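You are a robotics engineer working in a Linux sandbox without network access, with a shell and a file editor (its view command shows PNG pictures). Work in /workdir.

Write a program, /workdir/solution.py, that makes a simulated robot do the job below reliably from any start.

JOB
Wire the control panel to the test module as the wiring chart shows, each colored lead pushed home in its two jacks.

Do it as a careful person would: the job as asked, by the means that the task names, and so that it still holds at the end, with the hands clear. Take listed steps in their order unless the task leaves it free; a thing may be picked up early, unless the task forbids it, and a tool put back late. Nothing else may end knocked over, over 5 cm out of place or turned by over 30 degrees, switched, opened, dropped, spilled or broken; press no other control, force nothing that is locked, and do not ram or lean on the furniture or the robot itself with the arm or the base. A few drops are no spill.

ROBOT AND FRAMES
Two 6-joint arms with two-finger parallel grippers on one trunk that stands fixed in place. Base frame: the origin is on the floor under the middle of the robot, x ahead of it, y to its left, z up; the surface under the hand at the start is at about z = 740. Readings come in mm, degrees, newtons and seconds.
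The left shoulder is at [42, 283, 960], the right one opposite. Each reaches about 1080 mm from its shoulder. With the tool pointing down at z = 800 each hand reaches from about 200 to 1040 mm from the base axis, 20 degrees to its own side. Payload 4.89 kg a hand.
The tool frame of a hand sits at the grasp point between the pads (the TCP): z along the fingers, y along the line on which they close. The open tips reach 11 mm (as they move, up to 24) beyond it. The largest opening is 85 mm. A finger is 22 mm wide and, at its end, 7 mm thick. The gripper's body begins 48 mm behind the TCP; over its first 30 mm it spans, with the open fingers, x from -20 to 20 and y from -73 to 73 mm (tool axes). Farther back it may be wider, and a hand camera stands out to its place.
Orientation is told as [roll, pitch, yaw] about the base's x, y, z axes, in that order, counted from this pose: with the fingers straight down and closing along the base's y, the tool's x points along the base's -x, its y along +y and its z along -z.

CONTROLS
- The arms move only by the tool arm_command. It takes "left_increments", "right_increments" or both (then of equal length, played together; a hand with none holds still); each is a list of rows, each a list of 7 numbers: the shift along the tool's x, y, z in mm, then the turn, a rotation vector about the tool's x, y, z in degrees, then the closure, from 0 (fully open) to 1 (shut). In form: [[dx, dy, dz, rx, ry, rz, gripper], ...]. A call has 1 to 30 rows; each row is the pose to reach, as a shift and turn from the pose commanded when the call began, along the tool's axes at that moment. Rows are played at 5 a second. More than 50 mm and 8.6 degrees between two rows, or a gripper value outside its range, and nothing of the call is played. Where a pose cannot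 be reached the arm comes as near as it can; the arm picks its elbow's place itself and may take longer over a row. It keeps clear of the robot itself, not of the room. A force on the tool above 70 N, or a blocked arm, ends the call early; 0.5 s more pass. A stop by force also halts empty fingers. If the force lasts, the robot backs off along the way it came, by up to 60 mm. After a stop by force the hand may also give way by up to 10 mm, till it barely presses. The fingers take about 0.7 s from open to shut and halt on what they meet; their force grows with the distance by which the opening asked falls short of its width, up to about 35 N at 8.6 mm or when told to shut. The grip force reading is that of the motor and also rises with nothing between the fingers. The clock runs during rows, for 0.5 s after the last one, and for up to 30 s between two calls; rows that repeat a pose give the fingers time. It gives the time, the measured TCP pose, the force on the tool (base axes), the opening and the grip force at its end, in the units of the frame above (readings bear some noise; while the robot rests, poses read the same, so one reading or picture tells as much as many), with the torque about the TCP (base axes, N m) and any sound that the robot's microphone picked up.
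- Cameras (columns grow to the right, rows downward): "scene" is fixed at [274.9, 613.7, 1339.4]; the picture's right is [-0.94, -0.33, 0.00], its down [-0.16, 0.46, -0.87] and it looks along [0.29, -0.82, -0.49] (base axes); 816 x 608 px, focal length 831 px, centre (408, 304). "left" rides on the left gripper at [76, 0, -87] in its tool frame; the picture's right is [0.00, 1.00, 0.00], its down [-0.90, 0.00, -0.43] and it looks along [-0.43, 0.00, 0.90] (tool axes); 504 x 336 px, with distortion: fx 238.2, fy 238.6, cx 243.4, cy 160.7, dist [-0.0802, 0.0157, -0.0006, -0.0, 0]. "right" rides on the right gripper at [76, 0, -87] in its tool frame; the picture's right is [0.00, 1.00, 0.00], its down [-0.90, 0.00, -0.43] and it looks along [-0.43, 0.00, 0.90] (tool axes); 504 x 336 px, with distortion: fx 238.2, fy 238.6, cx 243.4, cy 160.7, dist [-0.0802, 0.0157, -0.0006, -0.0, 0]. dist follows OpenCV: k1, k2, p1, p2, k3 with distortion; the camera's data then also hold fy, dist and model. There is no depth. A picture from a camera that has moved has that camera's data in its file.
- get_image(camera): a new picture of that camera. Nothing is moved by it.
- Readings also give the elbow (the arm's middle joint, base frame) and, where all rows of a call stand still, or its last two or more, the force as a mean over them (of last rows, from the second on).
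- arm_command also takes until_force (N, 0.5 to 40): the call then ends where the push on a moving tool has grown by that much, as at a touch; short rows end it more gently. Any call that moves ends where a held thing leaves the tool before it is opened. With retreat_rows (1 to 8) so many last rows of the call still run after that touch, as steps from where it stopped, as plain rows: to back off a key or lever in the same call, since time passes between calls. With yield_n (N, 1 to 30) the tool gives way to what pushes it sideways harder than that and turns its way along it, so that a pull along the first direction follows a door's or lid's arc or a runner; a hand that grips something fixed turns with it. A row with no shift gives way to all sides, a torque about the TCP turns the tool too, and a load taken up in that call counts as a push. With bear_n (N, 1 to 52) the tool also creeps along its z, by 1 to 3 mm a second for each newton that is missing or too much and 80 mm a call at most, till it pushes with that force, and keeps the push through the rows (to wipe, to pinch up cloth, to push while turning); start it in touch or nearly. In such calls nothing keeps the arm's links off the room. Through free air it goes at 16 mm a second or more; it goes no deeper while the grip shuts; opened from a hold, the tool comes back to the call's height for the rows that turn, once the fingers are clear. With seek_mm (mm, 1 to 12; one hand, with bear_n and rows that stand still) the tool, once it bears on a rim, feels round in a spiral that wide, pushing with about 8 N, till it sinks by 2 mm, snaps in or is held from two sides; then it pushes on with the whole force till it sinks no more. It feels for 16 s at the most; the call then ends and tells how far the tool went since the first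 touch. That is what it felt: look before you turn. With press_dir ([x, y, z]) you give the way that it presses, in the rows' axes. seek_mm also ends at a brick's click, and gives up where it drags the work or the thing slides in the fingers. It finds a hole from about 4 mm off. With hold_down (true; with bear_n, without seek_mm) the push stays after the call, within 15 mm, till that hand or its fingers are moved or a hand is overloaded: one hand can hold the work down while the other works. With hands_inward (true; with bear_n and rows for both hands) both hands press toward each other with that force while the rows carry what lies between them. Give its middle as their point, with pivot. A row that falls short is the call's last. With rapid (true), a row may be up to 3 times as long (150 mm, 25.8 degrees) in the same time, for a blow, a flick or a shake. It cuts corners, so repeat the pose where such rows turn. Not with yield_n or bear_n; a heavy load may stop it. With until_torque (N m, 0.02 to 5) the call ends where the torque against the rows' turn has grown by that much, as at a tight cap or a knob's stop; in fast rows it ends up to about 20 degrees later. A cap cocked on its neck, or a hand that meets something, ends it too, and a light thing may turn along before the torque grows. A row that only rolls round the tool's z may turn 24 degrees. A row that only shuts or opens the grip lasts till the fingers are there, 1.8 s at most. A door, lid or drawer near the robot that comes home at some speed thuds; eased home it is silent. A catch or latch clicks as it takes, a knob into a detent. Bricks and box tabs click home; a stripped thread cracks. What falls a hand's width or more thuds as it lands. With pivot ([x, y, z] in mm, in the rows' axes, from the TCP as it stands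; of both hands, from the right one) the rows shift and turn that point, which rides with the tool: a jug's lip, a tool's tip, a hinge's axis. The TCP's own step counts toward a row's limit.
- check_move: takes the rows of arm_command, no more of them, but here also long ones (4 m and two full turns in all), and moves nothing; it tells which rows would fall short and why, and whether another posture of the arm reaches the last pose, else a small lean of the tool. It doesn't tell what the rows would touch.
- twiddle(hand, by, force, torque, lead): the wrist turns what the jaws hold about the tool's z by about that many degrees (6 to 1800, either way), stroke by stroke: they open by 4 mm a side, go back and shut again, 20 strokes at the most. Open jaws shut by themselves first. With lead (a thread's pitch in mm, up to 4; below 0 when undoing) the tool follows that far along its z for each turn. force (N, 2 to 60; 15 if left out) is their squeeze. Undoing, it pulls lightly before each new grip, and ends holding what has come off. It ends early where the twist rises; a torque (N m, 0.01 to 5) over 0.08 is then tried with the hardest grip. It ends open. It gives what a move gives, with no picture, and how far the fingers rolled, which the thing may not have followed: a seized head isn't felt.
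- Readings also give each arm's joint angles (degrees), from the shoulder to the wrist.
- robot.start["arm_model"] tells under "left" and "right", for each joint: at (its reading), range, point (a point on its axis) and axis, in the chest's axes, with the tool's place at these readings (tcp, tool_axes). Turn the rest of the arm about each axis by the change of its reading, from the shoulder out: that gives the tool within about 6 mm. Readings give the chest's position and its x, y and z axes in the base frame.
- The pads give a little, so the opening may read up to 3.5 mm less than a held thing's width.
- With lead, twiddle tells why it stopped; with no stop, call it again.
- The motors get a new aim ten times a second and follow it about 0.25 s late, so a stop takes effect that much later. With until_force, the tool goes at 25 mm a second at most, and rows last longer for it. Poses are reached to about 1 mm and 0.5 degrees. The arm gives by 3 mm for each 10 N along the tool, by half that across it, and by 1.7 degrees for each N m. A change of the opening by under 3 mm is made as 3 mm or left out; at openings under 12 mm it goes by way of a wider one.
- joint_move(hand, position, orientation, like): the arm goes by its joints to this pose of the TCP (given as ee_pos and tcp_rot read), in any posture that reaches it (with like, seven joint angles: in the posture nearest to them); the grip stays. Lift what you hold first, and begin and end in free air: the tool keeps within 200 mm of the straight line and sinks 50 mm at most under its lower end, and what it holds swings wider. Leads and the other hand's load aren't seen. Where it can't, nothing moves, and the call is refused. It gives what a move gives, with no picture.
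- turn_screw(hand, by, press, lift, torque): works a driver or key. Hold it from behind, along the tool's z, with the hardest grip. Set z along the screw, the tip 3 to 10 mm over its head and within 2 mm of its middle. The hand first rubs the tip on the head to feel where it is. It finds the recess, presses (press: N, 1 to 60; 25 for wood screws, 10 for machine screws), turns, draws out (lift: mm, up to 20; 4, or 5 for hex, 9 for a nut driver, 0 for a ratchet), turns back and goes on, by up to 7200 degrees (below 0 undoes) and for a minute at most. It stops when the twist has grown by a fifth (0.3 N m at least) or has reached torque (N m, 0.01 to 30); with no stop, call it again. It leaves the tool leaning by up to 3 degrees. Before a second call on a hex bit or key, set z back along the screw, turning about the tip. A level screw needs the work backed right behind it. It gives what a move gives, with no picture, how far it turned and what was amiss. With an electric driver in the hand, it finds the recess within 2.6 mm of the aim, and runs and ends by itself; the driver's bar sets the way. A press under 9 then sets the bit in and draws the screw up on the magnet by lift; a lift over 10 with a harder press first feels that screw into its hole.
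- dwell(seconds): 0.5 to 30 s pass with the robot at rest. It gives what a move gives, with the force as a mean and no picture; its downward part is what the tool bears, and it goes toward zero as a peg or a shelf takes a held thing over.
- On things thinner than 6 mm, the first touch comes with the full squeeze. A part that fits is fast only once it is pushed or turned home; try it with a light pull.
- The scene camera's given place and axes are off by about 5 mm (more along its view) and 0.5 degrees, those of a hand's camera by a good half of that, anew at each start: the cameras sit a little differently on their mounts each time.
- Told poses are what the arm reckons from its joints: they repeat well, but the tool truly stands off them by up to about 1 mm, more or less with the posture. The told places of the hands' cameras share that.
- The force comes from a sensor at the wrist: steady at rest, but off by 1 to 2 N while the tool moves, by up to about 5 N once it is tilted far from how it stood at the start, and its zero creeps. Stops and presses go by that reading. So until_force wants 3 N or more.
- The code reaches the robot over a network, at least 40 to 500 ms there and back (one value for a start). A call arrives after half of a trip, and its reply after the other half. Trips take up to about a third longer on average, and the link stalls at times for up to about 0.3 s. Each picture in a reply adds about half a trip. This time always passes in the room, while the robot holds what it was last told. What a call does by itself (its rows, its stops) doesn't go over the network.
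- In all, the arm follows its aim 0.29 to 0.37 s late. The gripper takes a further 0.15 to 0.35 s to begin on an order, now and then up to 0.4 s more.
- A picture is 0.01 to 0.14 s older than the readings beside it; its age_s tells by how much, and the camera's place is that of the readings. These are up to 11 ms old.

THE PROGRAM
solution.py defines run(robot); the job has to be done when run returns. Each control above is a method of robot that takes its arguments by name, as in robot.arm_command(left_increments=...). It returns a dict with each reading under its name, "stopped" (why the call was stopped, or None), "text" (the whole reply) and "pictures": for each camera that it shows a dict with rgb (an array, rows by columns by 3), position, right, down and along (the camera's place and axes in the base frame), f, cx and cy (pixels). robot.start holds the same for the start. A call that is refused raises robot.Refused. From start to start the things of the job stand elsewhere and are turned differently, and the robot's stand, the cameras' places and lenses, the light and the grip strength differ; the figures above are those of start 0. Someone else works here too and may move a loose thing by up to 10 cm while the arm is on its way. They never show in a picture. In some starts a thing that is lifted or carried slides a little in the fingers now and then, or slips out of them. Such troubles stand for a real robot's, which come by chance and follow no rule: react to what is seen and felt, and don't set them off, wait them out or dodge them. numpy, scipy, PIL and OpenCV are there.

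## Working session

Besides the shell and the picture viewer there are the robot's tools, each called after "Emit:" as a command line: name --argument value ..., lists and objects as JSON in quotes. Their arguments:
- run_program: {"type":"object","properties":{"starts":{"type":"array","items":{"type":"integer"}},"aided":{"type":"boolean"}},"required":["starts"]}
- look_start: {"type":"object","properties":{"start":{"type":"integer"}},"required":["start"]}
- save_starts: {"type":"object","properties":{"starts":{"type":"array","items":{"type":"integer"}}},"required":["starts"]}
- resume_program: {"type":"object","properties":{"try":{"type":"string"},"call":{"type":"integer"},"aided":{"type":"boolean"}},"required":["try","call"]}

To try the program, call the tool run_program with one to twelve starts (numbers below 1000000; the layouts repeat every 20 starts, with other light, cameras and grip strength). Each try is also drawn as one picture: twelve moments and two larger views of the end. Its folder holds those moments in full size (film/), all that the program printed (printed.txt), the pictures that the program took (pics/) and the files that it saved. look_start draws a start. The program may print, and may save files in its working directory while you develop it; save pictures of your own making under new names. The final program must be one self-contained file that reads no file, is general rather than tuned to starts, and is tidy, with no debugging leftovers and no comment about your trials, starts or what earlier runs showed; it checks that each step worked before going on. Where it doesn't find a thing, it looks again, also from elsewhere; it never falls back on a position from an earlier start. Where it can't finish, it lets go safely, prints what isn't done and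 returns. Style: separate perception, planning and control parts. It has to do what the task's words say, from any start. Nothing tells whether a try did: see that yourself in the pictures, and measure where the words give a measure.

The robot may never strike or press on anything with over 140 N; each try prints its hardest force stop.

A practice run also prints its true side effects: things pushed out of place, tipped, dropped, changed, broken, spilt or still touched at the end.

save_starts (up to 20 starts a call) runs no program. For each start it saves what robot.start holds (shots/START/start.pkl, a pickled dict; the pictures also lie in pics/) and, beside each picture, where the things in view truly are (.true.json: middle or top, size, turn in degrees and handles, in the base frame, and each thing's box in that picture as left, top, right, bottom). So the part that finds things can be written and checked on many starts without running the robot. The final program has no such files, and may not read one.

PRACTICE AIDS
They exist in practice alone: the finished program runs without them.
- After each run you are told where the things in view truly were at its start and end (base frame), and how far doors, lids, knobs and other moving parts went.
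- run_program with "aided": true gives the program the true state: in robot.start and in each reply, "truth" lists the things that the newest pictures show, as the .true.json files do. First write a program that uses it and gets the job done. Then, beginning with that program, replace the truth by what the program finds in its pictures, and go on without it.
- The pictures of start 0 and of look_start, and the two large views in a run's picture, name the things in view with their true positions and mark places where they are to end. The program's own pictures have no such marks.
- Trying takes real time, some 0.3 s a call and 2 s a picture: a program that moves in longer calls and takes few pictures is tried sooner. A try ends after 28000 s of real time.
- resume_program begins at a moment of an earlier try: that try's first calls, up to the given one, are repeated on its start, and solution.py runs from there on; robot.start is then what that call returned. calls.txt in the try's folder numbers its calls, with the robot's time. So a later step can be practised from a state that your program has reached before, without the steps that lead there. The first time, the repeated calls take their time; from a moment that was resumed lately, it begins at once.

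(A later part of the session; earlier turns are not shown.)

```bash
cd /workdir && cat src/h_job.py
```

```text
# ----------------------------------------------------------------------------------------------
# Control: the job
# ----------------------------------------------------------------------------------------------
CLEAR_HEIGHT = 112.0                # the TCP over the table where the fingers clear the boxes
CARRY_HEIGHT = 60.0                 # a carried plug over the table
RELEASE_OPENING = 26.0
OVERVIEWS = ([-140, 0, 215], [-220, -130, 190], [-220, 130, 190], [-70, -150, 170], [-70, 130, 170], [-270, 0, 200])
FAR_VIEW = [-335, 0, 215]
HOME_GAP = 2.5                      # the most that a plug may seem to stand out of its jack
PATIENCE = 4                        # failed attempts after which a plug waits for the others
HAUL_ABOVE = (25, 6, -1)            # the grasp cost beyond which a plug is hauled out first, by misses in a row
MOST_ATTEMPTS = 50
PARKING_PLACE = [420, 520, 1080]    # for the left hand


class Setback(Exception):
    """A step didn't work."""


class Detour(Setback):
    """Something else had to be done first."""


@dataclass
class Record:
    """How it has gone so far with the plug of one jack."""
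    attempts: int = 0
    misses: int = 0         # failed attempts since something was done about them
    hauls: int = 0
    repairs: int = 0


class Job:
    def __init__(self, robot):
        self.arm, self.idle_arm = Arm(robot, "right"), Arm(robot, "left")
        self.mount_error = np.zeros(6)
        self.bench = self.wiring = self.overview = self.legs = self.pins = None
        self.seated, self.faulty = set(), set()
        self.records = [Record() for _ in range(8)]
        self.just_pressed = None
        self.mirages = []           # (colour, pose) of what looked like a plug only from afar
        self.held = None            # (colour, pose in the tool's frame) of the plug in the hand
        self.lifted_from = None     # the tool's pose before it lifted that plug

    # --- moving and looking ---
    def go(self, *path, **options):
        if not self.arm.move(*path, **options):
            raise Setback("the arm was stopped on its way")

    def travel(self, pose, opening=None):
        """Go to a pose by way of a height at which the fingers clear the boxes."""
        clear = (self.bench.table if self.bench else NOMINAL_TABLE) + CLEAR_HEIGHT
        if self.arm.pose.p[2] < clear - 12:
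            self.arm.rise(clear)
        path = [pose] if pose.p[2] >= clear else [pose.at_height(clear), pose]
        yaws = [heading(-tool.R[:, 0]) for tool in (self.arm.pose, pose)]
        if abs(yaws[0] - yaws[1]) > 150:
            path.insert(0, tool_pose((self.arm.pose.p + path[0].p) / 2, np.mean(yaws)))
        self.go(*path, opening=opening, rest=2)

    def view(self):
        return View(self.arm.picture(), self.mount_error)

    def look(self):
        return LeadView(self.view(), self.bench)

    def colour_of(self, jack):
        return next(colour for colour, jacks in self.wiring.items() if jack in jacks)

    def seated_ends(self, colour):
        return [jack for jack in self.wiring[colour] if jack in self.seated]

    # --- the survey ---
    def measure_jacks(self):
        """Find the jacks from afar, then measure them closely. Returns the close views."""
        for place in ([490, 0, 960], [520, -90, 950], [520, 90, 950], [430, 0, 980], [560, 0, 980]):
            self.travel(tool_pose(place, 0, -40), FULL_OPENING)
            rows = find_jack_rows(self.view())
            if rows is None:
                continue
            pictures = []
            for row in rows:
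                face = Pose(row.mean(axis=0), face_axes(row))
                for offset, yaw, pitch in (([-30, 25, 95], -25, -5), ([-36, 0, 60], 0, -40), ([-35, -25, 85], 25, -20)):
                    self.go(face * tool_pose(offset, yaw, pitch), rest=2)
                    pictures.append(self.arm.picture())
            if calibration := calibrate(pictures, rows):
                self.bench, self.mount_error = Bench(calibration[0]), calibration[1]
                return [View(picture, self.mount_error) for picture in pictures]
        raise Setback("the jacks weren't found")

    def survey(self):
        views = self.measure_jacks()
        labels = [jack_label(views, jack) for jack in self.bench.jacks]
        front = self.bench.front
        self.travel(front * tool_pose(OVERVIEWS[0], 0, -8))
        self.bench.tint = table_colour(self.view(), front)
        for offset, pitch in (([20, 0, 235], -57), ([-10, 0, 220], -62), ([0, 60, 240], -55), ([0, -60, 240], -55)):
            self.travel(front * tool_pose(offset, 0, pitch))
            self.wiring = read_chart(self.view(), self.bench.tint, front, labels)
            if self.wiring:
                return
        raise Setback("the chart couldn't be read")

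    def find_tasks(self):
        """The loose plugs with their jacks, looking from more places while one is missing or in doubt."""
        free = {colour: [jack for jack in jacks if jack not in self.seated] for colour, jacks in self.wiring.items()}
        found = {colour: [] for colour in COLOURS}

        def doubt(colour, fit):
            return fit.doubt + 0.3 * sum(c == colour and same_plug(fit.pose, pose) for c, pose in self.mirages)

        for offset in OVERVIEWS:
            wanted = [c for c in COLOURS if sum(doubt(c, fit) < 0.3 for fit in found[c]) < len(free[c])]
            if not wanted:
                break
            self.travel(self.bench.front * tool_pose(offset, 0, -8), FULL_OPENING)
            look = self.look()
            if offset is OVERVIEWS[0]:
                self.overview = look
            for colour in wanted:
                fits = found[colour] + find_plugs(look, self.bench, colour, self.seated_ends(colour))
                fits.sort(key=lambda fit: doubt(colour, fit))
                found[colour] = [fit for k, fit in enumerate(fits) if not any(same_plug(f.pose, fit.pose) for f in fits[:k])]
        plugs = {colour: [fit.pose for fit in found[colour][:len(free[colour])]] for colour in COLOURS}
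        return [task for colour in COLOURS for task in assign_jacks(self.bench, colour, plugs[colour], free[colour])]

    def trace_cords(self, tasks):
        """See how the cords run, and which lies on which."""
        self.travel(self.bench.front * tool_pose(FAR_VIEW, 0, -8))
        plugs = {jack: (self.colour_of(jack), self.bench.seat(jack)) for jack in self.seated}
        plugs.update({task.jack: (task.colour, task.plug) for task in tasks})
        self.legs = trace_legs(self.overview, self.look(), self.bench, plugs)
        self.pins = find_pins(self.legs, self.wiring)
        DEV('legs', legs=self.legs, pins=self.pins, tasks=[(t.colour, t.plug.p, t.plug.R, t.jack) for t in tasks], seated=set(self.seated))  # DEV

    # --- taking a plug ---
    def examine(self, task):
        """Three close views of a plug; they give the task the plug's exact pose."""
        looks, plug, front = [], task.plug, self.bench.front
        side = self.bench.half_width + FREE_SIDES
        for offset, opening in (([58, 45, 118], 60), ([18, -45, 118], 60), ([-10, 0, 104], 40)):
            pose = level(plug).at_height(self.bench.table).nudged([0, 0, 0, 0, 0, flip_for(self.bench, plug)]) * tool_pose(offset)
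            place = front.to_world(np.clip(front.to_local(pose.p), [-np.inf, -side, 0], [0, side, np.inf]))
            self.travel(Pose(place + self.arm.shortfall(place), pose.R), opening)
            looks.append(self.look())
            refound = refind_plug(looks, self.bench, task.colour, plug, self.seated_ends(task.colour))
            plug = refound or plug
        if refound is None:
            self.mirages.append((task.colour, task.plug))
            raise Setback("the plug isn't where it was seen")
        task.plug = plug
        return looks

    def haul(self, task, others):
        """Pull a plug into the open by its cord. False if the cord offers no place to pinch it."""
        if task.jack not in self.legs or self.records[task.jack].hauls >= 5:
            return False
        partner = sum(self.wiring[task.colour]) - task.jack
        obstacles = [plug_points(other.plug) for other in others] + [np.empty((0, 3))]
        obstacles += [leg.points[leg.run < (120 if jack == partner else np.inf)] for jack, leg in self.legs.items() if jack != task.jack]
        plan = plan_haul(self.bench, task, partner, self.legs, np.concatenate(obstacles)[::2],
                         fixed_points(self.bench, self.seated), self.arm.reaches)
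        if plan is None:
            return False
        self.records[task.jack].hauls += 1
        start, end = (pose.at_height(self.bench.table + TIP_REACH + 0.7) * tool_pose(np.zeros(3)) for pose in plan)
        self.travel(start.at_height(self.bench.table + CLEAR_HEIGHT), 24)
        unloaded = self.arm.force
        self.arm.move(start, guard=LIGHT_TOUCH, step=10)
        self.look()  # DEV
        self.arm.grip(0)
        print('  haul', start.p[:2].round(), (end.p - start.p)[:2].round(), round(self.arm.pose.p[2] - start.p[2], 1), self.arm.opening)  # DEV
        if not self.arm.move(start.shifted(8 * UP), end.shifted(12 * UP), end.shifted(4 * UP), guard=LIGHT_TOUCH, step=10):
            print('  haul stopped', (self.arm.pose.p - start.p).round())  # DEV
            self.arm.ease_off(unloaded)
        return True

    def choose_grasp(self, task, others, looks):
        """A grasp and the retreat before lifting. A plug that is buried or hooked is freed first."""
        neighbours = [fit_plug(looks, other.colour, other.plug, CLOSE_SPREAD).pose for other in others
                      if np.linalg.norm(other.plug.p - task.plug.p) < 90 and not same_plug(task.plug, other.plug)]
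        loose = np.concatenate([np.empty((0, 3))] + [plug_points(plug) for plug in neighbours])
        cords, colours = map_cords(looks, self.bench, task.colour, task.plug)
        own, record = colours == task.colour, self.records[task.jack]
        grasp = plan_grasp(self.bench, task.plug, cords, own, loose, fixed_points(self.bench, self.seated), self.arm.reaches)
        retreat = retreat_before_lift(task.plug, task.colour, cords, own, grasp)
        hooked = is_hooked(self.bench, self.wiring, self.seated, task, self.legs, self.pins)
        print('  grasp', (int(grasp.landing), grasp.place, grasp.opening, round(grasp.tips - self.bench.table, 1)), round(min(grasp.cost, 999), 1), round(retreat))  # DEV
        if hooked: print('  hooked')  # DEV
        DEV('take', task=task, plug=task.plug, cords=cords, own=own, loose=loose, grasp=grasp, seated=set(self.seated))  # DEV
        if (hooked or grasp.cost > HAUL_ABOVE[min(record.misses, 2)]) and self.haul(task, others):
            raise Detour("the plug had to be hauled into the open first")
        hindrance = worst_hindrance(self.bench, self.wiring, self.seated, task, cords, colours)
        if hindrance is not None and (grasp.cost > 150 or record.misses >= 3):
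            self.records[hindrance].attempts = (record.attempts // PATIENCE + 2) * PATIENCE
            self.unplug(hindrance)
            raise Detour("another plug had to come out first")
        if grasp.cost == np.inf:
            raise Setback("the plug can't be reached")
        return grasp, retreat

    def take(self, task, others):
        """Grip the plug's body and lift it."""
        grasp, retreat = self.choose_grasp(task, others, self.examine(task))
        plug, flip = task.plug, flip_for(self.bench, task.plug)
        lane = level(plug).at_height(grasp.tips + TIP_REACH)

        def at(place, rise=0.0):
            return lane * tool_pose([place, 0, rise], flip)

        self.travel(at(grasp.landing, 78), grasp.opening)
        unloaded = self.arm.force
        if not self.arm.move(at(grasp.landing), guard=LIGHT_TOUCH, step=10):
            print('  descent stopped', (self.arm.pose.p - at(grasp.landing).p).round(1))  # DEV
            if self.arm.pose.p[2] - TIP_REACH > plug.p[2] + 0.5:
                raise Setback("the fingers came down on something")
            lane = lane.at_height(self.arm.pose.p[2] + 1.0)
        if grasp.landing != grasp.place:
            self.arm.move(at(grasp.place + 5 * np.sign(grasp.place - grasp.landing)), guard=LIGHT_TOUCH, step=10)
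            self.arm.move(at(grasp.place), guard=LIGHT_TOUCH, step=10)
        self.look()  # DEV
        self.arm.grip(0)
        if not self.holds_body():
            print('  width', self.arm.opening)  # DEV
            if self.arm.opening < 2 * BODY_HALF[1]:
                self.mirages.append((task.colour, plug))
            raise Setback("the fingers don't hold the plug alone")
        self.held = task.colour, plug_in_hand(self.bench, self.arm.pose, plug, flip)
        if not self.arm.move(self.arm.pose.shifted(UP - retreat * lane.R[:, 0]), guard=LIGHT_TOUCH, step=10):
            self.arm.ease_off(unloaded)
        if grasp.cost > 3:
            self.check_hold()
        self.lifted_from = self.arm.pose
        self.move_plug((self.arm.pose * self.held[1]).at_height(self.bench.table + CARRY_HEIGHT))
        if flip or not -12 < -np.degrees(np.arcsin(plug.R[2, 0])) < 25:
            raise Detour("the plug had to be laid straight first")

    def holds_body(self):
        return abs(self.arm.opening - 2 * BODY_HALF[1]) < 1.8

    def check_hold(self):
        """See that the plug sits in the fingers about as it was taken, and allow for a small slide."""
        colour, in_hand = self.held
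        expected = self.arm.pose * in_hand
        fit = fit_plug([self.look()], colour, expected, HELD_SPREAD)
        slide = expected.to_local(fit.pose.p)[0]
        d = expected.inverse() * fit.pose  # DEV
        print('  held', d.p.round(1), Rotation.from_matrix(d.R).as_rotvec(degrees=True).round(1), np.round([fit.filled, fit.misfit, fit.tail], 2), self.arm.opening)  # DEV
        DEV('held', task=dict(colour=colour), held=in_hand, tool=self.arm.pose)  # DEV
        in_hand = in_hand.nudged([slide * (abs(slide) > 3), 0, 0, 0, 0, 0])
        if not (self.holds_body() and fit.sound and -15 < in_hand.inverse().p[0] < 0.5):
            raise Setback("the plug has slid in the fingers")
        self.held = colour, in_hand

    def move_plug(self, *path):
        """Carry the held plug through some poses. If a cord goes taut, take it back to where it lay."""
        unloaded = self.arm.force
        if self.arm.move(*(pose * self.held[1].inverse() for pose in path), guard=5.0, step=15):
            return
        self.arm.ease_off(unloaded)
        if self.holds_body():
            way_back = [self.arm.pose, self.lifted_from] * (np.linalg.norm((self.arm.pose.p - self.lifted_from.p)[:2]) > 15)
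            high = self.lifted_from.p[2] + CARRY_HEIGHT - BODY_HALF[2]
            self.arm.move(*(pose.at_height(high) for pose in way_back), self.lifted_from, guard=5.0, step=15)
        raise Setback("the plug was held back or lost on its way")

    # --- putting it in ---
    def insert(self, jack):
        self.move_plug(self.bench.seat(jack, 66).at_height(self.bench.table + CARRY_HEIGHT))
        self.check_hold()
        colour, in_hand = self.held
        pin, seat = PIN_LENGTH[colour], functools.partial(self.bench.seat, jack)

        def gap():
            return -seat().to_local((self.arm.pose * in_hand).p)[0]

        self.move_plug(seat(pin + 9).at_height(self.bench.table + CARRY_HEIGHT), seat(pin + 9))
        self.move_plug(seat(pin + 5))
        self.arm.sounds = ""
        self.arm.move(seat(-4) * in_hand.inverse(), guard=LIGHT_TOUCH, step=1.5)
        touch = gap()  # DEV
        self.arm.press(in_hand, 25, seek_mm=5)
        for force, swing in ((22, 3), (28, 6)):
            if "snap" not in self.arm.sounds and gap() < pin - 1.5 and self.holds_body():
                print('  again', round(gap(), 1))  # DEV
                rear, lever = seat().to_local((self.arm.pose * in_hand).to_world([-5, 0, 0])), 5 + BODY_HALF[0] + pin
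                self.arm.press(in_hand.nudged([lever - 5, 0, 0, 0, 0, 0]), force, rocking(rear, lever, swing))
        d = seat().inverse() * (self.arm.pose * in_hand)  # DEV
        print('  push', round(touch, 1), d.p.round(1), Rotation.from_matrix(d.R).as_rotvec(degrees=True).round(1), 'snap' in self.arm.sounds)  # DEV
        astray = np.linalg.norm((self.arm.pose * in_hand).p - seat().p)
        if not self.holds_body() or ("snap" not in self.arm.sounds and astray > 2.5):
            self.withdraw(jack)
            raise Setback("the plug didn't go home")
        self.held = None
        self.seated.add(jack)
        self.arm.grip(RELEASE_OPENING)

    def withdraw(self, jack):
        """Pull the held plug out of a jack, and lift it."""
        outward = -self.bench.jacks[jack].R[:, 0]
        self.arm.move(self.arm.pose.shifted(20 * outward), guard=35, step=4)
        self.arm.move(self.arm.pose.shifted(20 * outward), guard=LIGHT_TOUCH, step=10)
        self.arm.rise(self.arm.pose.p[2] + CARRY_HEIGHT - JACK_HEIGHT)

    # --- plugs that are in ---
    def grip_seated(self, jack):
        """Grip the plug in a jack. True if there is one."""
        tool = self.bench.seat(jack) * tool_pose([-9, 0, TIP_REACH - 4])
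        self.travel(tool.at_height(self.bench.table + CLEAR_HEIGHT), RELEASE_OPENING)
        self.arm.move(tool, guard=LIGHT_TOUCH, step=10)
        if self.arm.pose.p[2] > tool.p[2] + 7:
            raise Setback("a cord keeps the fingers from a seated plug")
        self.arm.grip(0)
        if self.arm.opening < 9:
            self.seated.remove(jack)
        return jack in self.seated

    def press_again(self, jack):
        if self.grip_seated(jack):
            self.arm.press(self.arm.pose.inverse() * self.bench.seat(jack), 25, yield_n=2)
        self.arm.grip(RELEASE_OPENING)

    def unplug(self, jack):
        print('  unplug', jack)  # DEV
        if self.grip_seated(jack):
            self.held = self.colour_of(jack), self.arm.pose.inverse() * self.bench.seat(jack)
            self.seated.remove(jack)
            self.withdraw(jack)
        self.let_go()

    def not_home(self):
        """The jacks whose plugs are seen to be gone, or to stand out, from wherever they can be seen."""
        unsure, faulty = set(self.seated), set()
        for side in (0, -80, 80):
            if not unsure:
                break
            self.travel(self.bench.front * tool_pose([59, side, 135], 0, 8), FULL_OPENING)
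            look = self.look()
            gaps = {jack: seat_gap(look, self.bench, self.colour_of(jack), jack) for jack in unsure}
            unsure -= {jack for jack, gap in gaps.items() if gap is not None and gap < HOME_GAP}
            faulty |= {jack for jack, gap in gaps.items() if gap is not None}
        if unsure: print('  unsure', {k: gaps[k] and round(float(gaps[k]), 1) for k in unsure})  # DEV
        return faulty & unsure

    def repair(self, jack):
        """Push a plug in again; if that didn't help, a cord is pinched behind it and it has to come out."""
        self.records[jack].repairs += 1
        if jack == self.just_pressed:
            self.just_pressed = None
            self.unplug(jack)
        else:
            self.just_pressed = jack
            self.press_again(jack)

    def let_go(self):
        """Lay down the plug that the fingers hold, open them and lift the hand."""
        if self.held and self.arm.opening > 6:
            colour, in_hand = self.held
            plug = self.arm.pose * in_hand
            if plug.p[2] > self.bench.table + 25:
                askew = heading(self.bench.front.R.T @ plug.R[:, 0])
                yaw = np.clip(heading(-self.arm.pose.R[:, 0]) - askew, -110, 110)
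                tool = tool_pose(free_spot(self.overview, self.bench, colour, plug.p), yaw).at_height(self.arm.pose.p[2])
                self.arm.move(tool, guard=LIGHT_TOUCH, step=15)
                self.arm.move(self.arm.pose.at_height(self.bench.table + TIP_REACH + 3), guard=LIGHT_TOUCH, step=10)
        self.held = None
        if self.arm.closure == 1.0:
            self.arm.grip(max(self.arm.opening, 10.0) + 10.0)
        self.arm.rise((self.bench.table if self.bench else NOMINAL_TABLE) + CLEAR_HEIGHT)

    # --- the whole ---
    def wire_next(self):
        tasks = self.find_tasks()
        if not tasks:
            raise Setback("no loose plug was found")
        self.trace_cords(tasks)
        task = next_task(self.bench, self.wiring, self.seated, tasks, self.pins, [record.attempts // PATIENCE for record in self.records])
        print(task.colour, task.jack, task.plug.p.round(), round(heading(task.plug.R[:, 0])), len(tasks), self.arm.reply['time_s'])  # DEV
        if self.pins[task.jack]: print('  pinned', self.pins[task.jack])  # DEV
        try:
            self.take(task, [other for other in tasks if other is not task])
            self.insert(task.jack)
        except Setback as setback:
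            record = self.records[task.jack]
            record.attempts += 1
            record.misses = 0 if isinstance(setback, Detour) else record.misses + 1
            raise

    def wire(self):
        """Put in plug after plug, seeing each time that those before are still home."""
        for _ in range(MOST_ATTEMPTS):
            try:
                self.faulty = self.not_home()
                if mendable := [jack for jack in self.faulty if self.records[jack].repairs < 7]:
                    self.repair(mendable[0])
                elif len(self.seated) < 8:
                    self.just_pressed = None
                    self.wire_next()
                else:
                    return
            except Setback as setback:
                print("  Setback:", setback)
                self.let_go()

    def report(self):
        left_over = [self.colour_of(jack) for jack in range(8) if jack not in self.seated - self.faulty]
        if left_over:
            print("Not done: these plugs aren't home:", ", ".join(left_over))
        else:
            print("All four leads are plugged in as the chart shows.")


def run(robot):
    job = Job(robot)
    job.idle_arm.move(tool_pose(PARKING_PLACE))
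    try:
        job.survey()
    except Setback as setback:
        print(f"Not done: nothing is wired, since {setback}.")
        return
    job.wire()
    job.let_go()
    job.report()
    print('seated', len(job.seated), 'failures', sum(r.attempts for r in job.records), job.arm.reply['time_s'])  # DEV
```

```bash
cd /workdir && cat src/f_plan.py src/g_arm.py
```

```text
# ----------------------------------------------------------------------------------------------
# Planning: which plug comes next
# ----------------------------------------------------------------------------------------------
@dataclass
class Task:
    colour: str
    plug: Pose
    jack: int


def assign_jacks(bench, colour, plugs, jacks):
    """Pair a lead's loose plugs with its free jacks (left one first) so that the cord makes no loop."""
    if len(plugs) == 2:
        ahead = plugs[0].R[:, 0] + plugs[1].R[:, 0]
        if np.cross(ahead, plugs[0].p - plugs[1].p)[2] < 0:
            plugs = plugs[::-1]
    elif plugs:
        jacks = sorted(jacks, key=lambda jack: np.linalg.norm(bench.jacks[jack].p - plugs[0].p))
    return [Task(colour, plug, jack) for plug, jack in zip(plugs, jacks)]


def cord_course(first, second):
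    """A likely course of a lead from the pin of one plug to that of the other, seen from above."""
    s = np.linspace(0, 1, 70)[:, None]
    a, b = (plug.to_world([-BODY_HALF[0] - TAIL_LENGTH, 0, 0])[:2] for plug in (first, second))
    for reach in range(20, 300, 8):
        course = ((1 - s) ** 3 * a + 3 * s * (1 - s) ** 2 * (a - reach * first.R[:2, 0])
                  + 3 * s ** 2 * (1 - s) * (b - reach * second.R[:2, 0]) + s ** 3 * b)
        if np.linalg.norm(np.diff(course, axis=0), axis=1).sum() > CORD_LENGTH:
            break
    return np.r_[[first.to_world([25, 0, 0])[:2]], course, [second.to_world([25, 0, 0])[:2]]]


def crosses(line, course):
    """How likely it is (0 to 1) that a line ends on the other side of a course that is only roughly known."""
    def side(ends, points):
        along, to = np.diff(ends, axis=0)[:, None], points - ends[:-1, None]
        return along[..., 0] * to[..., 1] > along[..., 1] * to[..., 0]

    courses = [course + shift for shift in ((0, 0), (15, 0), (-15, 0), (0, 12), (0, -12))]
    return np.mean([(np.diff(side(line, c)) & np.diff(side(c, line)).T).sum() % 2 for c in courses])


def next_task(bench, wiring, seated, tasks, pins, waiting):
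    """The first step of the order in which the fewest plugs get buried, hooked or dragged about.

    waiting gives each jack a rank; plugs of a higher rank wait for the others.
    """
    by_jack = {task.jack: task for task in tasks}

    @functools.cache
    def course(colour, ends_in):
        ends = [bench.seat(end) if end in ends_in else by_jack[end].plug
                for end in wiring[colour] if end in ends_in or end in by_jack]
        return cord_course(*ends) if len(ends) == 2 else None

    @functools.cache
    def burden(jack, own_in, colour, ends_in):
        """What one lead, with these of its ends in, adds to the trouble of moving a plug."""
        task, cord, own = by_jack[jack], course(colour, ends_in), course(by_jack[jack].colour, own_in)
        trouble = sum(3.5 * hand_collides(plug_points(bench.seat(end)), level(task.plug), -5, 26, bench.table + 1, 6)
                      for end in ends_in)
        if cord is None or own is None:
            return trouble
        own = own if jack == wiring[task.colour][0] else own[::-1]
        if colour == task.colour:
            cord = own[20:]
            if not ends_in:
                apart = bench.jacks[jack].p[:2] - own[-2]
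                spread = apart @ bench.front.R[:2, 1] * (1 if jack == wiring[colour][0] else -1)
                trouble += (np.linalg.norm(apart) / 350) ** 4 + np.clip((50 - spread) / 50, 0, 1.5)
        else:
            moved = ends_in - seated
            under = 1.0 if pins[jack] & set(wiring[colour]) - moved else crosses(own[1:43], cord) * bool(moved)
            across = crosses(np.array([task.plug.p[:2], bench.seat(jack, 20).p[:2]]), cord)
            trouble += under * (2.5 * across if len(ends_in) == 2 else 1.5 + across) + 0.2 * (len(ends_in) == 1)
        distance = np.linalg.norm(cord - task.plug.p[:2], axis=1).min()
        return trouble + np.exp(-(distance / 30) ** 2) * (1.0 if ends_in else 0.5)

    def cost(done, jack):
        ends_in = {colour: done & set(ends) for colour, ends in wiring.items()}
        now = sum(burden(jack, ends_in[by_jack[jack].colour], colour, ends_in[colour]) for colour in wiring)
        return now + least_cost(done | {jack})

    @functools.cache
    def least_cost(done):
        return min((cost(done, jack) for jack in by_jack if jack not in done), default=0.0)

    DEV('dp', cost=cost, least=least_cost)  # DEV
    return min(tasks, key=lambda task: (waiting[task.jack], cost(frozenset(seated), task.jack)))


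# ----------------------------------------------------------------------------------------------
# Planning: how to take a plug.  The hand points down and the fingers close across the plug.
# ----------------------------------------------------------------------------------------------
@dataclass
class Grasp:
    landing: float      # where, along the plug, the fingers come down
    place: float        # where they close, having pushed the cords on the way aside
    opening: float
    tips: float         # the height of the fingertips in the base frame
    cost: float


def flip_for(bench, plug):
    """The hand's turn against a plug: half a turn for one that points away from the boxes."""
    return 180 * (plug.R[:, 0] @ bench.front.R[:, 0] < -0.45)


def plug_points(pose):
    """Points all over a plug, pin included."""
    tail = np.linspace(TAIL_POINTS[:12], TAIL_POINTS[12:], 3).reshape(-1, 3)
    pin = [[x, 0, 2] for x in np.linspace(BODY_HALF[0], BODY_HALF[0] + max(PIN_LENGTH.values()), 5)]
    return pose.to_world(np.r_[BODY_POINTS, BODY_POINTS * [0.6, 1, 1], BODY_POINTS * [0.2, 1, 1], tail, pin])


def fixed_points(bench, seated):
    """Points on the tops of the boxes and on the seated plugs."""
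    top = plane_grid(bench.front.to_world([32, 0, BOX_HEIGHT - JACK_HEIGHT]), bench.front.R[:, 1],
                     bench.front.R[:, 0], bench.half_width, 32, 8.0)
    return np.concatenate([top.reshape(-1, 3)] + [plug_points(bench.seat(jack)) for jack in seated])


def hand_collides(points, plug, place, opening, tips, margin):
    """Whether the hand, coming down at a place along a plug, would meet any of the points."""
    x, y, _ = plug.to_local(points).T
    rise = points[:, 2] - tips + margin
    half_length = np.interp(rise, [37, 38], [FINGER_HALF_WIDTH, 20])
    half_width = opening / 2 + np.interp(rise, [0, 37, 44, 45, 67], [FINGER_THICKNESS, 12, 12, 31, 39])
    return bool(np.any((rise > 0) & (np.abs(x - place) < half_length + margin) & (np.abs(y) < half_width + margin)))


def plan_grasp(bench, plug, cords, own, loose, fixed, reaches):
    """The way to take a plug that keeps clear of what is fixed and disturbs the cords least.

    cords are points on cords, and own marks those of the plug's colour; loose and fixed are points on
    loose plugs and on fixed things; reaches tells whether the arm gets to a place.
    """
    nose_up = plug.R[2, 0] > 0.07
    places = {-9: 0.0, -5: 6.0, -13: 3.0} if nose_up else {-5: 0.0, -1: 3.0, -9: 2.0, -13: 8.0}
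    plug = level(plug)
    floor = max(plug.p[2] - BODY_HALF[2] - 1.0, bench.table)
    x, y, _ = plug.to_local(cords).T
    y, height = np.abs(y), cords[:, 2] - floor
    outward = plug.R[:, 0] @ -bench.front.R[:, 0]
    stations = np.arange(-65, 44, 4)
    too_far = np.array([not reaches(plug.to_world([at, 0, 0])) for at in stations])
    options = []
    for opening, lift in itertools.product((26.0, 19.0), (1.5, 5.0)):
        tips = floor + lift
        own_cord = own & (x < -BODY_HALF[0]) & (y < opening / 2 - 1) & (height < 15)
        met = np.clip((height + CORD_RADIUS - lift) / 3, 0, 1) * ~own_cord
        met *= np.clip((opening / 2 + FINGER_THICKNESS + 1 + 0.1 * height - y) / 2, 0, 1)
        snags = met * (y < BODY_HALF[1]) * (height < 13) * (np.abs(x) > BODY_HALF[0])
        blocked = too_far | [hand_collides(fixed, plug, at, opening, tips, 2.0) for at in stations]

        def way_cost(start, end):
            """What it costs to go along the table: cords are nearly taut when pushed away from the boxes."""
            if blocked[(stations >= min(start, end)) & (stations <= max(start, end))].any():
                return np.inf
            way = np.sign(end - start)
            pushed = np.clip((end - x) * way + FINGER_HALF_WIDTH + 5, 0, None) * ((x - start) * way > 0)
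            return 0.1 * abs(end - start) + (met @ pushed) * (0.015 if way * outward > 0.3 else 0.005)

        for landing in stations:
            landed_on = 2 * met[np.abs(x - landing) < FINGER_HALF_WIDTH + 2.5].sum()
            base = (opening < 25) + 2 * (lift > 2) + landed_on
            base += sum(dislike * hand_collides(loose, plug, landing, opening, tips, margin)
                        for margin, dislike in ((0.5, 100), (2.0, 25), (4.0, 8)))
            dragged = 3 * snags[(x > min(landing, 0)) & (x < max(landing, 0))].sum()
            for place, dislike in places.items():
                sweep = 0 if place == landing else 6 + dragged
                options.append(Grasp(landing, place, opening, tips, base + dislike + sweep + way_cost(landing, place)))
    return min(options, key=lambda grasp: grasp.cost)


def is_hooked(bench, wiring, seated, task, legs, pins):
    """Whether the way to a plug's jack leads over a plugged-in cord that the plug's own cord passes under."""
    way = np.array([task.plug.p[:2], bench.seat(task.jack, 20).p[:2]])
    for ends in wiring.values():
        if pins[task.jack] & set(ends) and seated & set(ends) and set(ends) <= set(legs):
            first, second = (legs[end].points[legs[end].run < CORD_LENGTH / 2 - 5, :2] for end in ends)
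            lead_in = [[(bench.jacks[end].p if end in seated else legs[end].points[0])[:2]] for end in ends]
            if crosses(way, np.r_[lead_in[0], first, second[::-1], lead_in[1]]) > 0.5:
                return True
    return False


def trail(chain, step, count):
    """The shapes that a chain of points takes while its last one is pulled along, step by step."""
    chain, links = chain.copy(), np.linalg.norm(np.diff(chain, axis=0), axis=1)
    for _ in range(count):
        chain[-1] += step
        for k in reversed(range(len(links))):
            chain[k] = chain[k + 1] + links[k] * unit(chain[k] - chain[k + 1])
        yield chain.copy()


def plan_haul(bench, task, partner, legs, obstacles, fixed, reaches):
    """The poses between which to haul a cord so that its plug ends in the open, or None.

    partner is the jack of the lead's other plug; obstacles are points on the other leads and plugs.
    """
    leg, plug = legs[task.jack], task.plug.at_height(legs[task.jack].points[0, 2]).p
    last_crossing = leg.run[leg.hidden & (leg.run < 120)].max(initial=0.0)

    def clutter(points, width):
        return np.exp(-(np.linalg.norm(obstacles[:, None, :2] - points[:, :2], axis=2).min(initial=99.0) / width) ** 2)

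    def fingers_fit(pose):
        return reaches(pose.p) and not hand_collides(fixed, pose, 0, 26, bench.table, 3)

    options = []
    for k in np.flatnonzero((leg.run > 28) & (leg.run < 160) & (leg.crowding < 0.025))[::4]:
        start = Pose(leg.points[k], turn(wrap(2 * heading(leg.course[k])) / 2))
        base = 800 * leg.crowding[k] + 0.08 * leg.run[k] + 30 * (leg.run[k] < last_crossing)
        for bend in range(-75, 76, 25) if fingers_fit(start) else ():
            for chain in trail(np.r_[[plug], leg.points[k::-8][::-1]], 10 * turn(bend) @ unit(leg.course[k]), 14):
                end = Pose(chain[-1], turn(wrap(heading(chain[-1] - chain[-2]) - heading(leg.course[k]))) @ start.R)
                x, y, _ = bench.front.to_local(chain[0])
                taut = partner in legs and np.linalg.norm(end.p - legs[partner].points[0]) > CORD_LENGTH - leg.run[k] - 40
                if taut or x < -FREE_DEPTH or abs(y) > bench.half_width + 40 or abs(heading(end.R[:, 0])) > 110 or not fingers_fit(end):
                    break
                askew = abs(heading(bench.front.R.T @ (chain[0] - chain[1])))
                cost = (base + 50 * clutter(chain[:2], 35) + 15 * clutter(np.linspace(start.p, end.p, 8), 20)
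                        + 0.04 * np.linalg.norm(end.p - start.p) + 0.03 * abs(bend) + 0.1 * max(askew - 40, 0))
                if np.linalg.norm(chain[0] - plug) > 25:
                    options.append((cost, start, end))
    return min(options, key=lambda option: option[0])[1:] if options else None


def retreat_before_lift(plug, colour, cords, own, grasp):
    """How far to draw a gripped plug back, so that it doesn't lift a cord on its pin."""
    x, y, _ = level(plug).to_local(cords).T
    tip = BODY_HALF[0] + PIN_LENGTH[colour]
    ahead = (x > min(grasp.landing, grasp.place) - 5 * ~own) & (np.abs(y) < 18) & ~(own & (x < 0) & (np.abs(y) < 12))
    return float(np.clip(tip + 8 - x[ahead].min(initial=np.inf), 4, 60))


def worst_hindrance(bench, wiring, seated, task, cords, colours):
    """The jack whose plug, once pulled out, would most likely free a buried plug, or None."""
    def hindrance(jack):
        colour = next(colour for colour, jacks in wiring.items() if jack in jacks)
        near = np.linalg.norm(cords[colours == colour, :2] - task.plug.to_world([-10, 0, 0])[:2], axis=1) < 30
        return (colour != task.colour) * near.sum() / np.linalg.norm(bench.seat(jack).p - task.plug.p)

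    return max((jack for jack in seated if hindrance(jack) > 0), key=hindrance, default=None)


def rocking(offset, lever, swing):
    """Turns about a jammed plug's tip: they take out the offset of its rear from the jack's axis, then rock it."""
    straight = np.degrees([0, -offset[2] / lever, offset[1] / lever])
    angles = np.linspace(0, 2 * np.pi, 16)
    rock = swing * np.c_[0 * angles, np.sin(angles) * np.copysign(1, straight[1]), np.sin(2 * angles) / 3]
    return np.r_[np.zeros((3, 3)), np.linspace(0, straight, 6), straight + rock, [straight] * 3]


def plug_in_hand(bench, tool, plug, flip):
    """A lying plug's pose in the frame of the tool that has closed on it, centring it and setting it straight."""
    pitch = -np.degrees(np.arcsin(plug.R[2, 0]))
    place = np.r_[plug.p[:2], max(plug.p[2] - 0.7, bench.table + BODY_HALF[2])] + level(plug).R[:, 0]
    return Pose(tool.to_local(place) * [1, 0, 1], TOOL_DOWN @ turn(flip, pitch if abs(pitch) > 3 else 0.0))


# ----------------------------------------------------------------------------------------------
# Control: the arm
# ----------------------------------------------------------------------------------------------
LIGHT_TOUCH = 4.0


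class Arm:
    """Moves one hand to poses in the base frame and keeps its latest readings."""

    def __init__(self, robot, side):
        self.robot, self.side = robot, side
        self.reply = robot.start
        self.closure = max(0.0, 1.0 - self.opening / FULL_OPENING)
        self.sounds = ""
        self.axis = np.add(robot.start["chest position"], robot.start["arm_model"][side]["point"][0])

    @property
    def pose(self):
        roll, pitch, yaw = self.reply[self.side + "_tcp_rot"]
        return Pose(np.array(self.reply[self.side + "_ee_pos"], float), turn(yaw, pitch, roll) @ TOOL_DOWN)

    @property
    def opening(self):
        return self.reply[self.side + "_grip_width"]

    @property
    def force(self):
        return np.array(self.reply[self.side + "_contact_force"], float)

    def shortfall(self, place):
        """The shift that brings a place within reach."""
        away = (place - self.axis) * [1, 1, 0]
        return -unit(away) * max(0.0, np.linalg.norm(away) - ARM_REACH)

    def reaches(self, place):
        return not self.shortfall(place).any()

    def picture(self):
        return self.robot.get_image(camera=self.side)["pictures"][self.side]

    def move(self, *path, opening=None, guard=None, step=45.0, rest=1):
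        """Go straight from pose to pose, stopping at a push of guard newtons. True if not stopped."""
        if opening is not None:
            self.closure = 1.0 - opening / FULL_OPENING
        poses = []
        for start, end in zip((self.pose,) + path, path):
            leg = start.inverse() * end
            twist = Rotation.from_matrix(leg.R).as_rotvec(degrees=True)
            count = int(np.ceil(max(np.linalg.norm(leg.p) / step, np.linalg.norm(twist) / 7.0, 1.0)))
            poses += [start.nudged(np.r_[leg.p, twist] * k / count) for k in range(1, count + 1)]
        poses += [path[-1] if path else self.pose] * rest
        options = {"until_force": guard} if guard else {}
        return all(self.play(poses[k:k + 30], **options) for k in range(0, len(poses), 30))

    def play(self, poses, **options):
        changes = [self.pose.inverse() * pose for pose in poses]
        return self.command([np.r_[c.p, Rotation.from_matrix(c.R).as_rotvec(degrees=True)] for c in changes], **options)

    def command(self, changes, **options):
        rows = [np.round(np.r_[change, self.closure], 4).tolist() for change in changes]
        try:
            self.reply = self.robot.arm_command(**{self.side + "_increments": rows}, **options)
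        except self.robot.Refused as refusal:
            print("A move was refused:", refusal)
            return False
        self.sounds += str(self.reply.get("heard") or "")
        return not self.reply["stopped"]

    def grip(self, opening):
        self.move(opening=opening, rest=3)

    def press(self, point, force, turns=np.zeros((10, 3)), **options):
        """Push along the x axis of a pose, given in the tool's frame, while turning about it; then relax."""
        changes = np.c_[np.zeros_like(turns), turns @ point.R.T]
        if self.command(changes, bear_n=force, press_dir=point.R[:, 0].tolist(), pivot=point.p.tolist(), **options):
            self.move(self.pose.shifted(ARM_GIVE * self.force))

    def ease_off(self, unloaded):
        """Give way to a cord that pulls on the hand; unloaded is the force that was read without it."""
        pull = (self.force - unloaded) * [1, 1, 0]
        if np.linalg.norm(pull) > 0.8:
            self.move(self.pose.shifted(8 * unit(pull)), guard=LIGHT_TOUCH)

    def rise(self, height):
        """Go straight up without dragging a cord along."""
        unloaded = self.force if np.linalg.norm(self.force) < 2 else np.zeros(3)
        for guard in (LIGHT_TOUCH,) * 4 + (None,):
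            if self.pose.p[2] > height - 2 or self.move(self.pose.at_height(height), guard=guard):
                return
            self.ease_off(unloaded)
```

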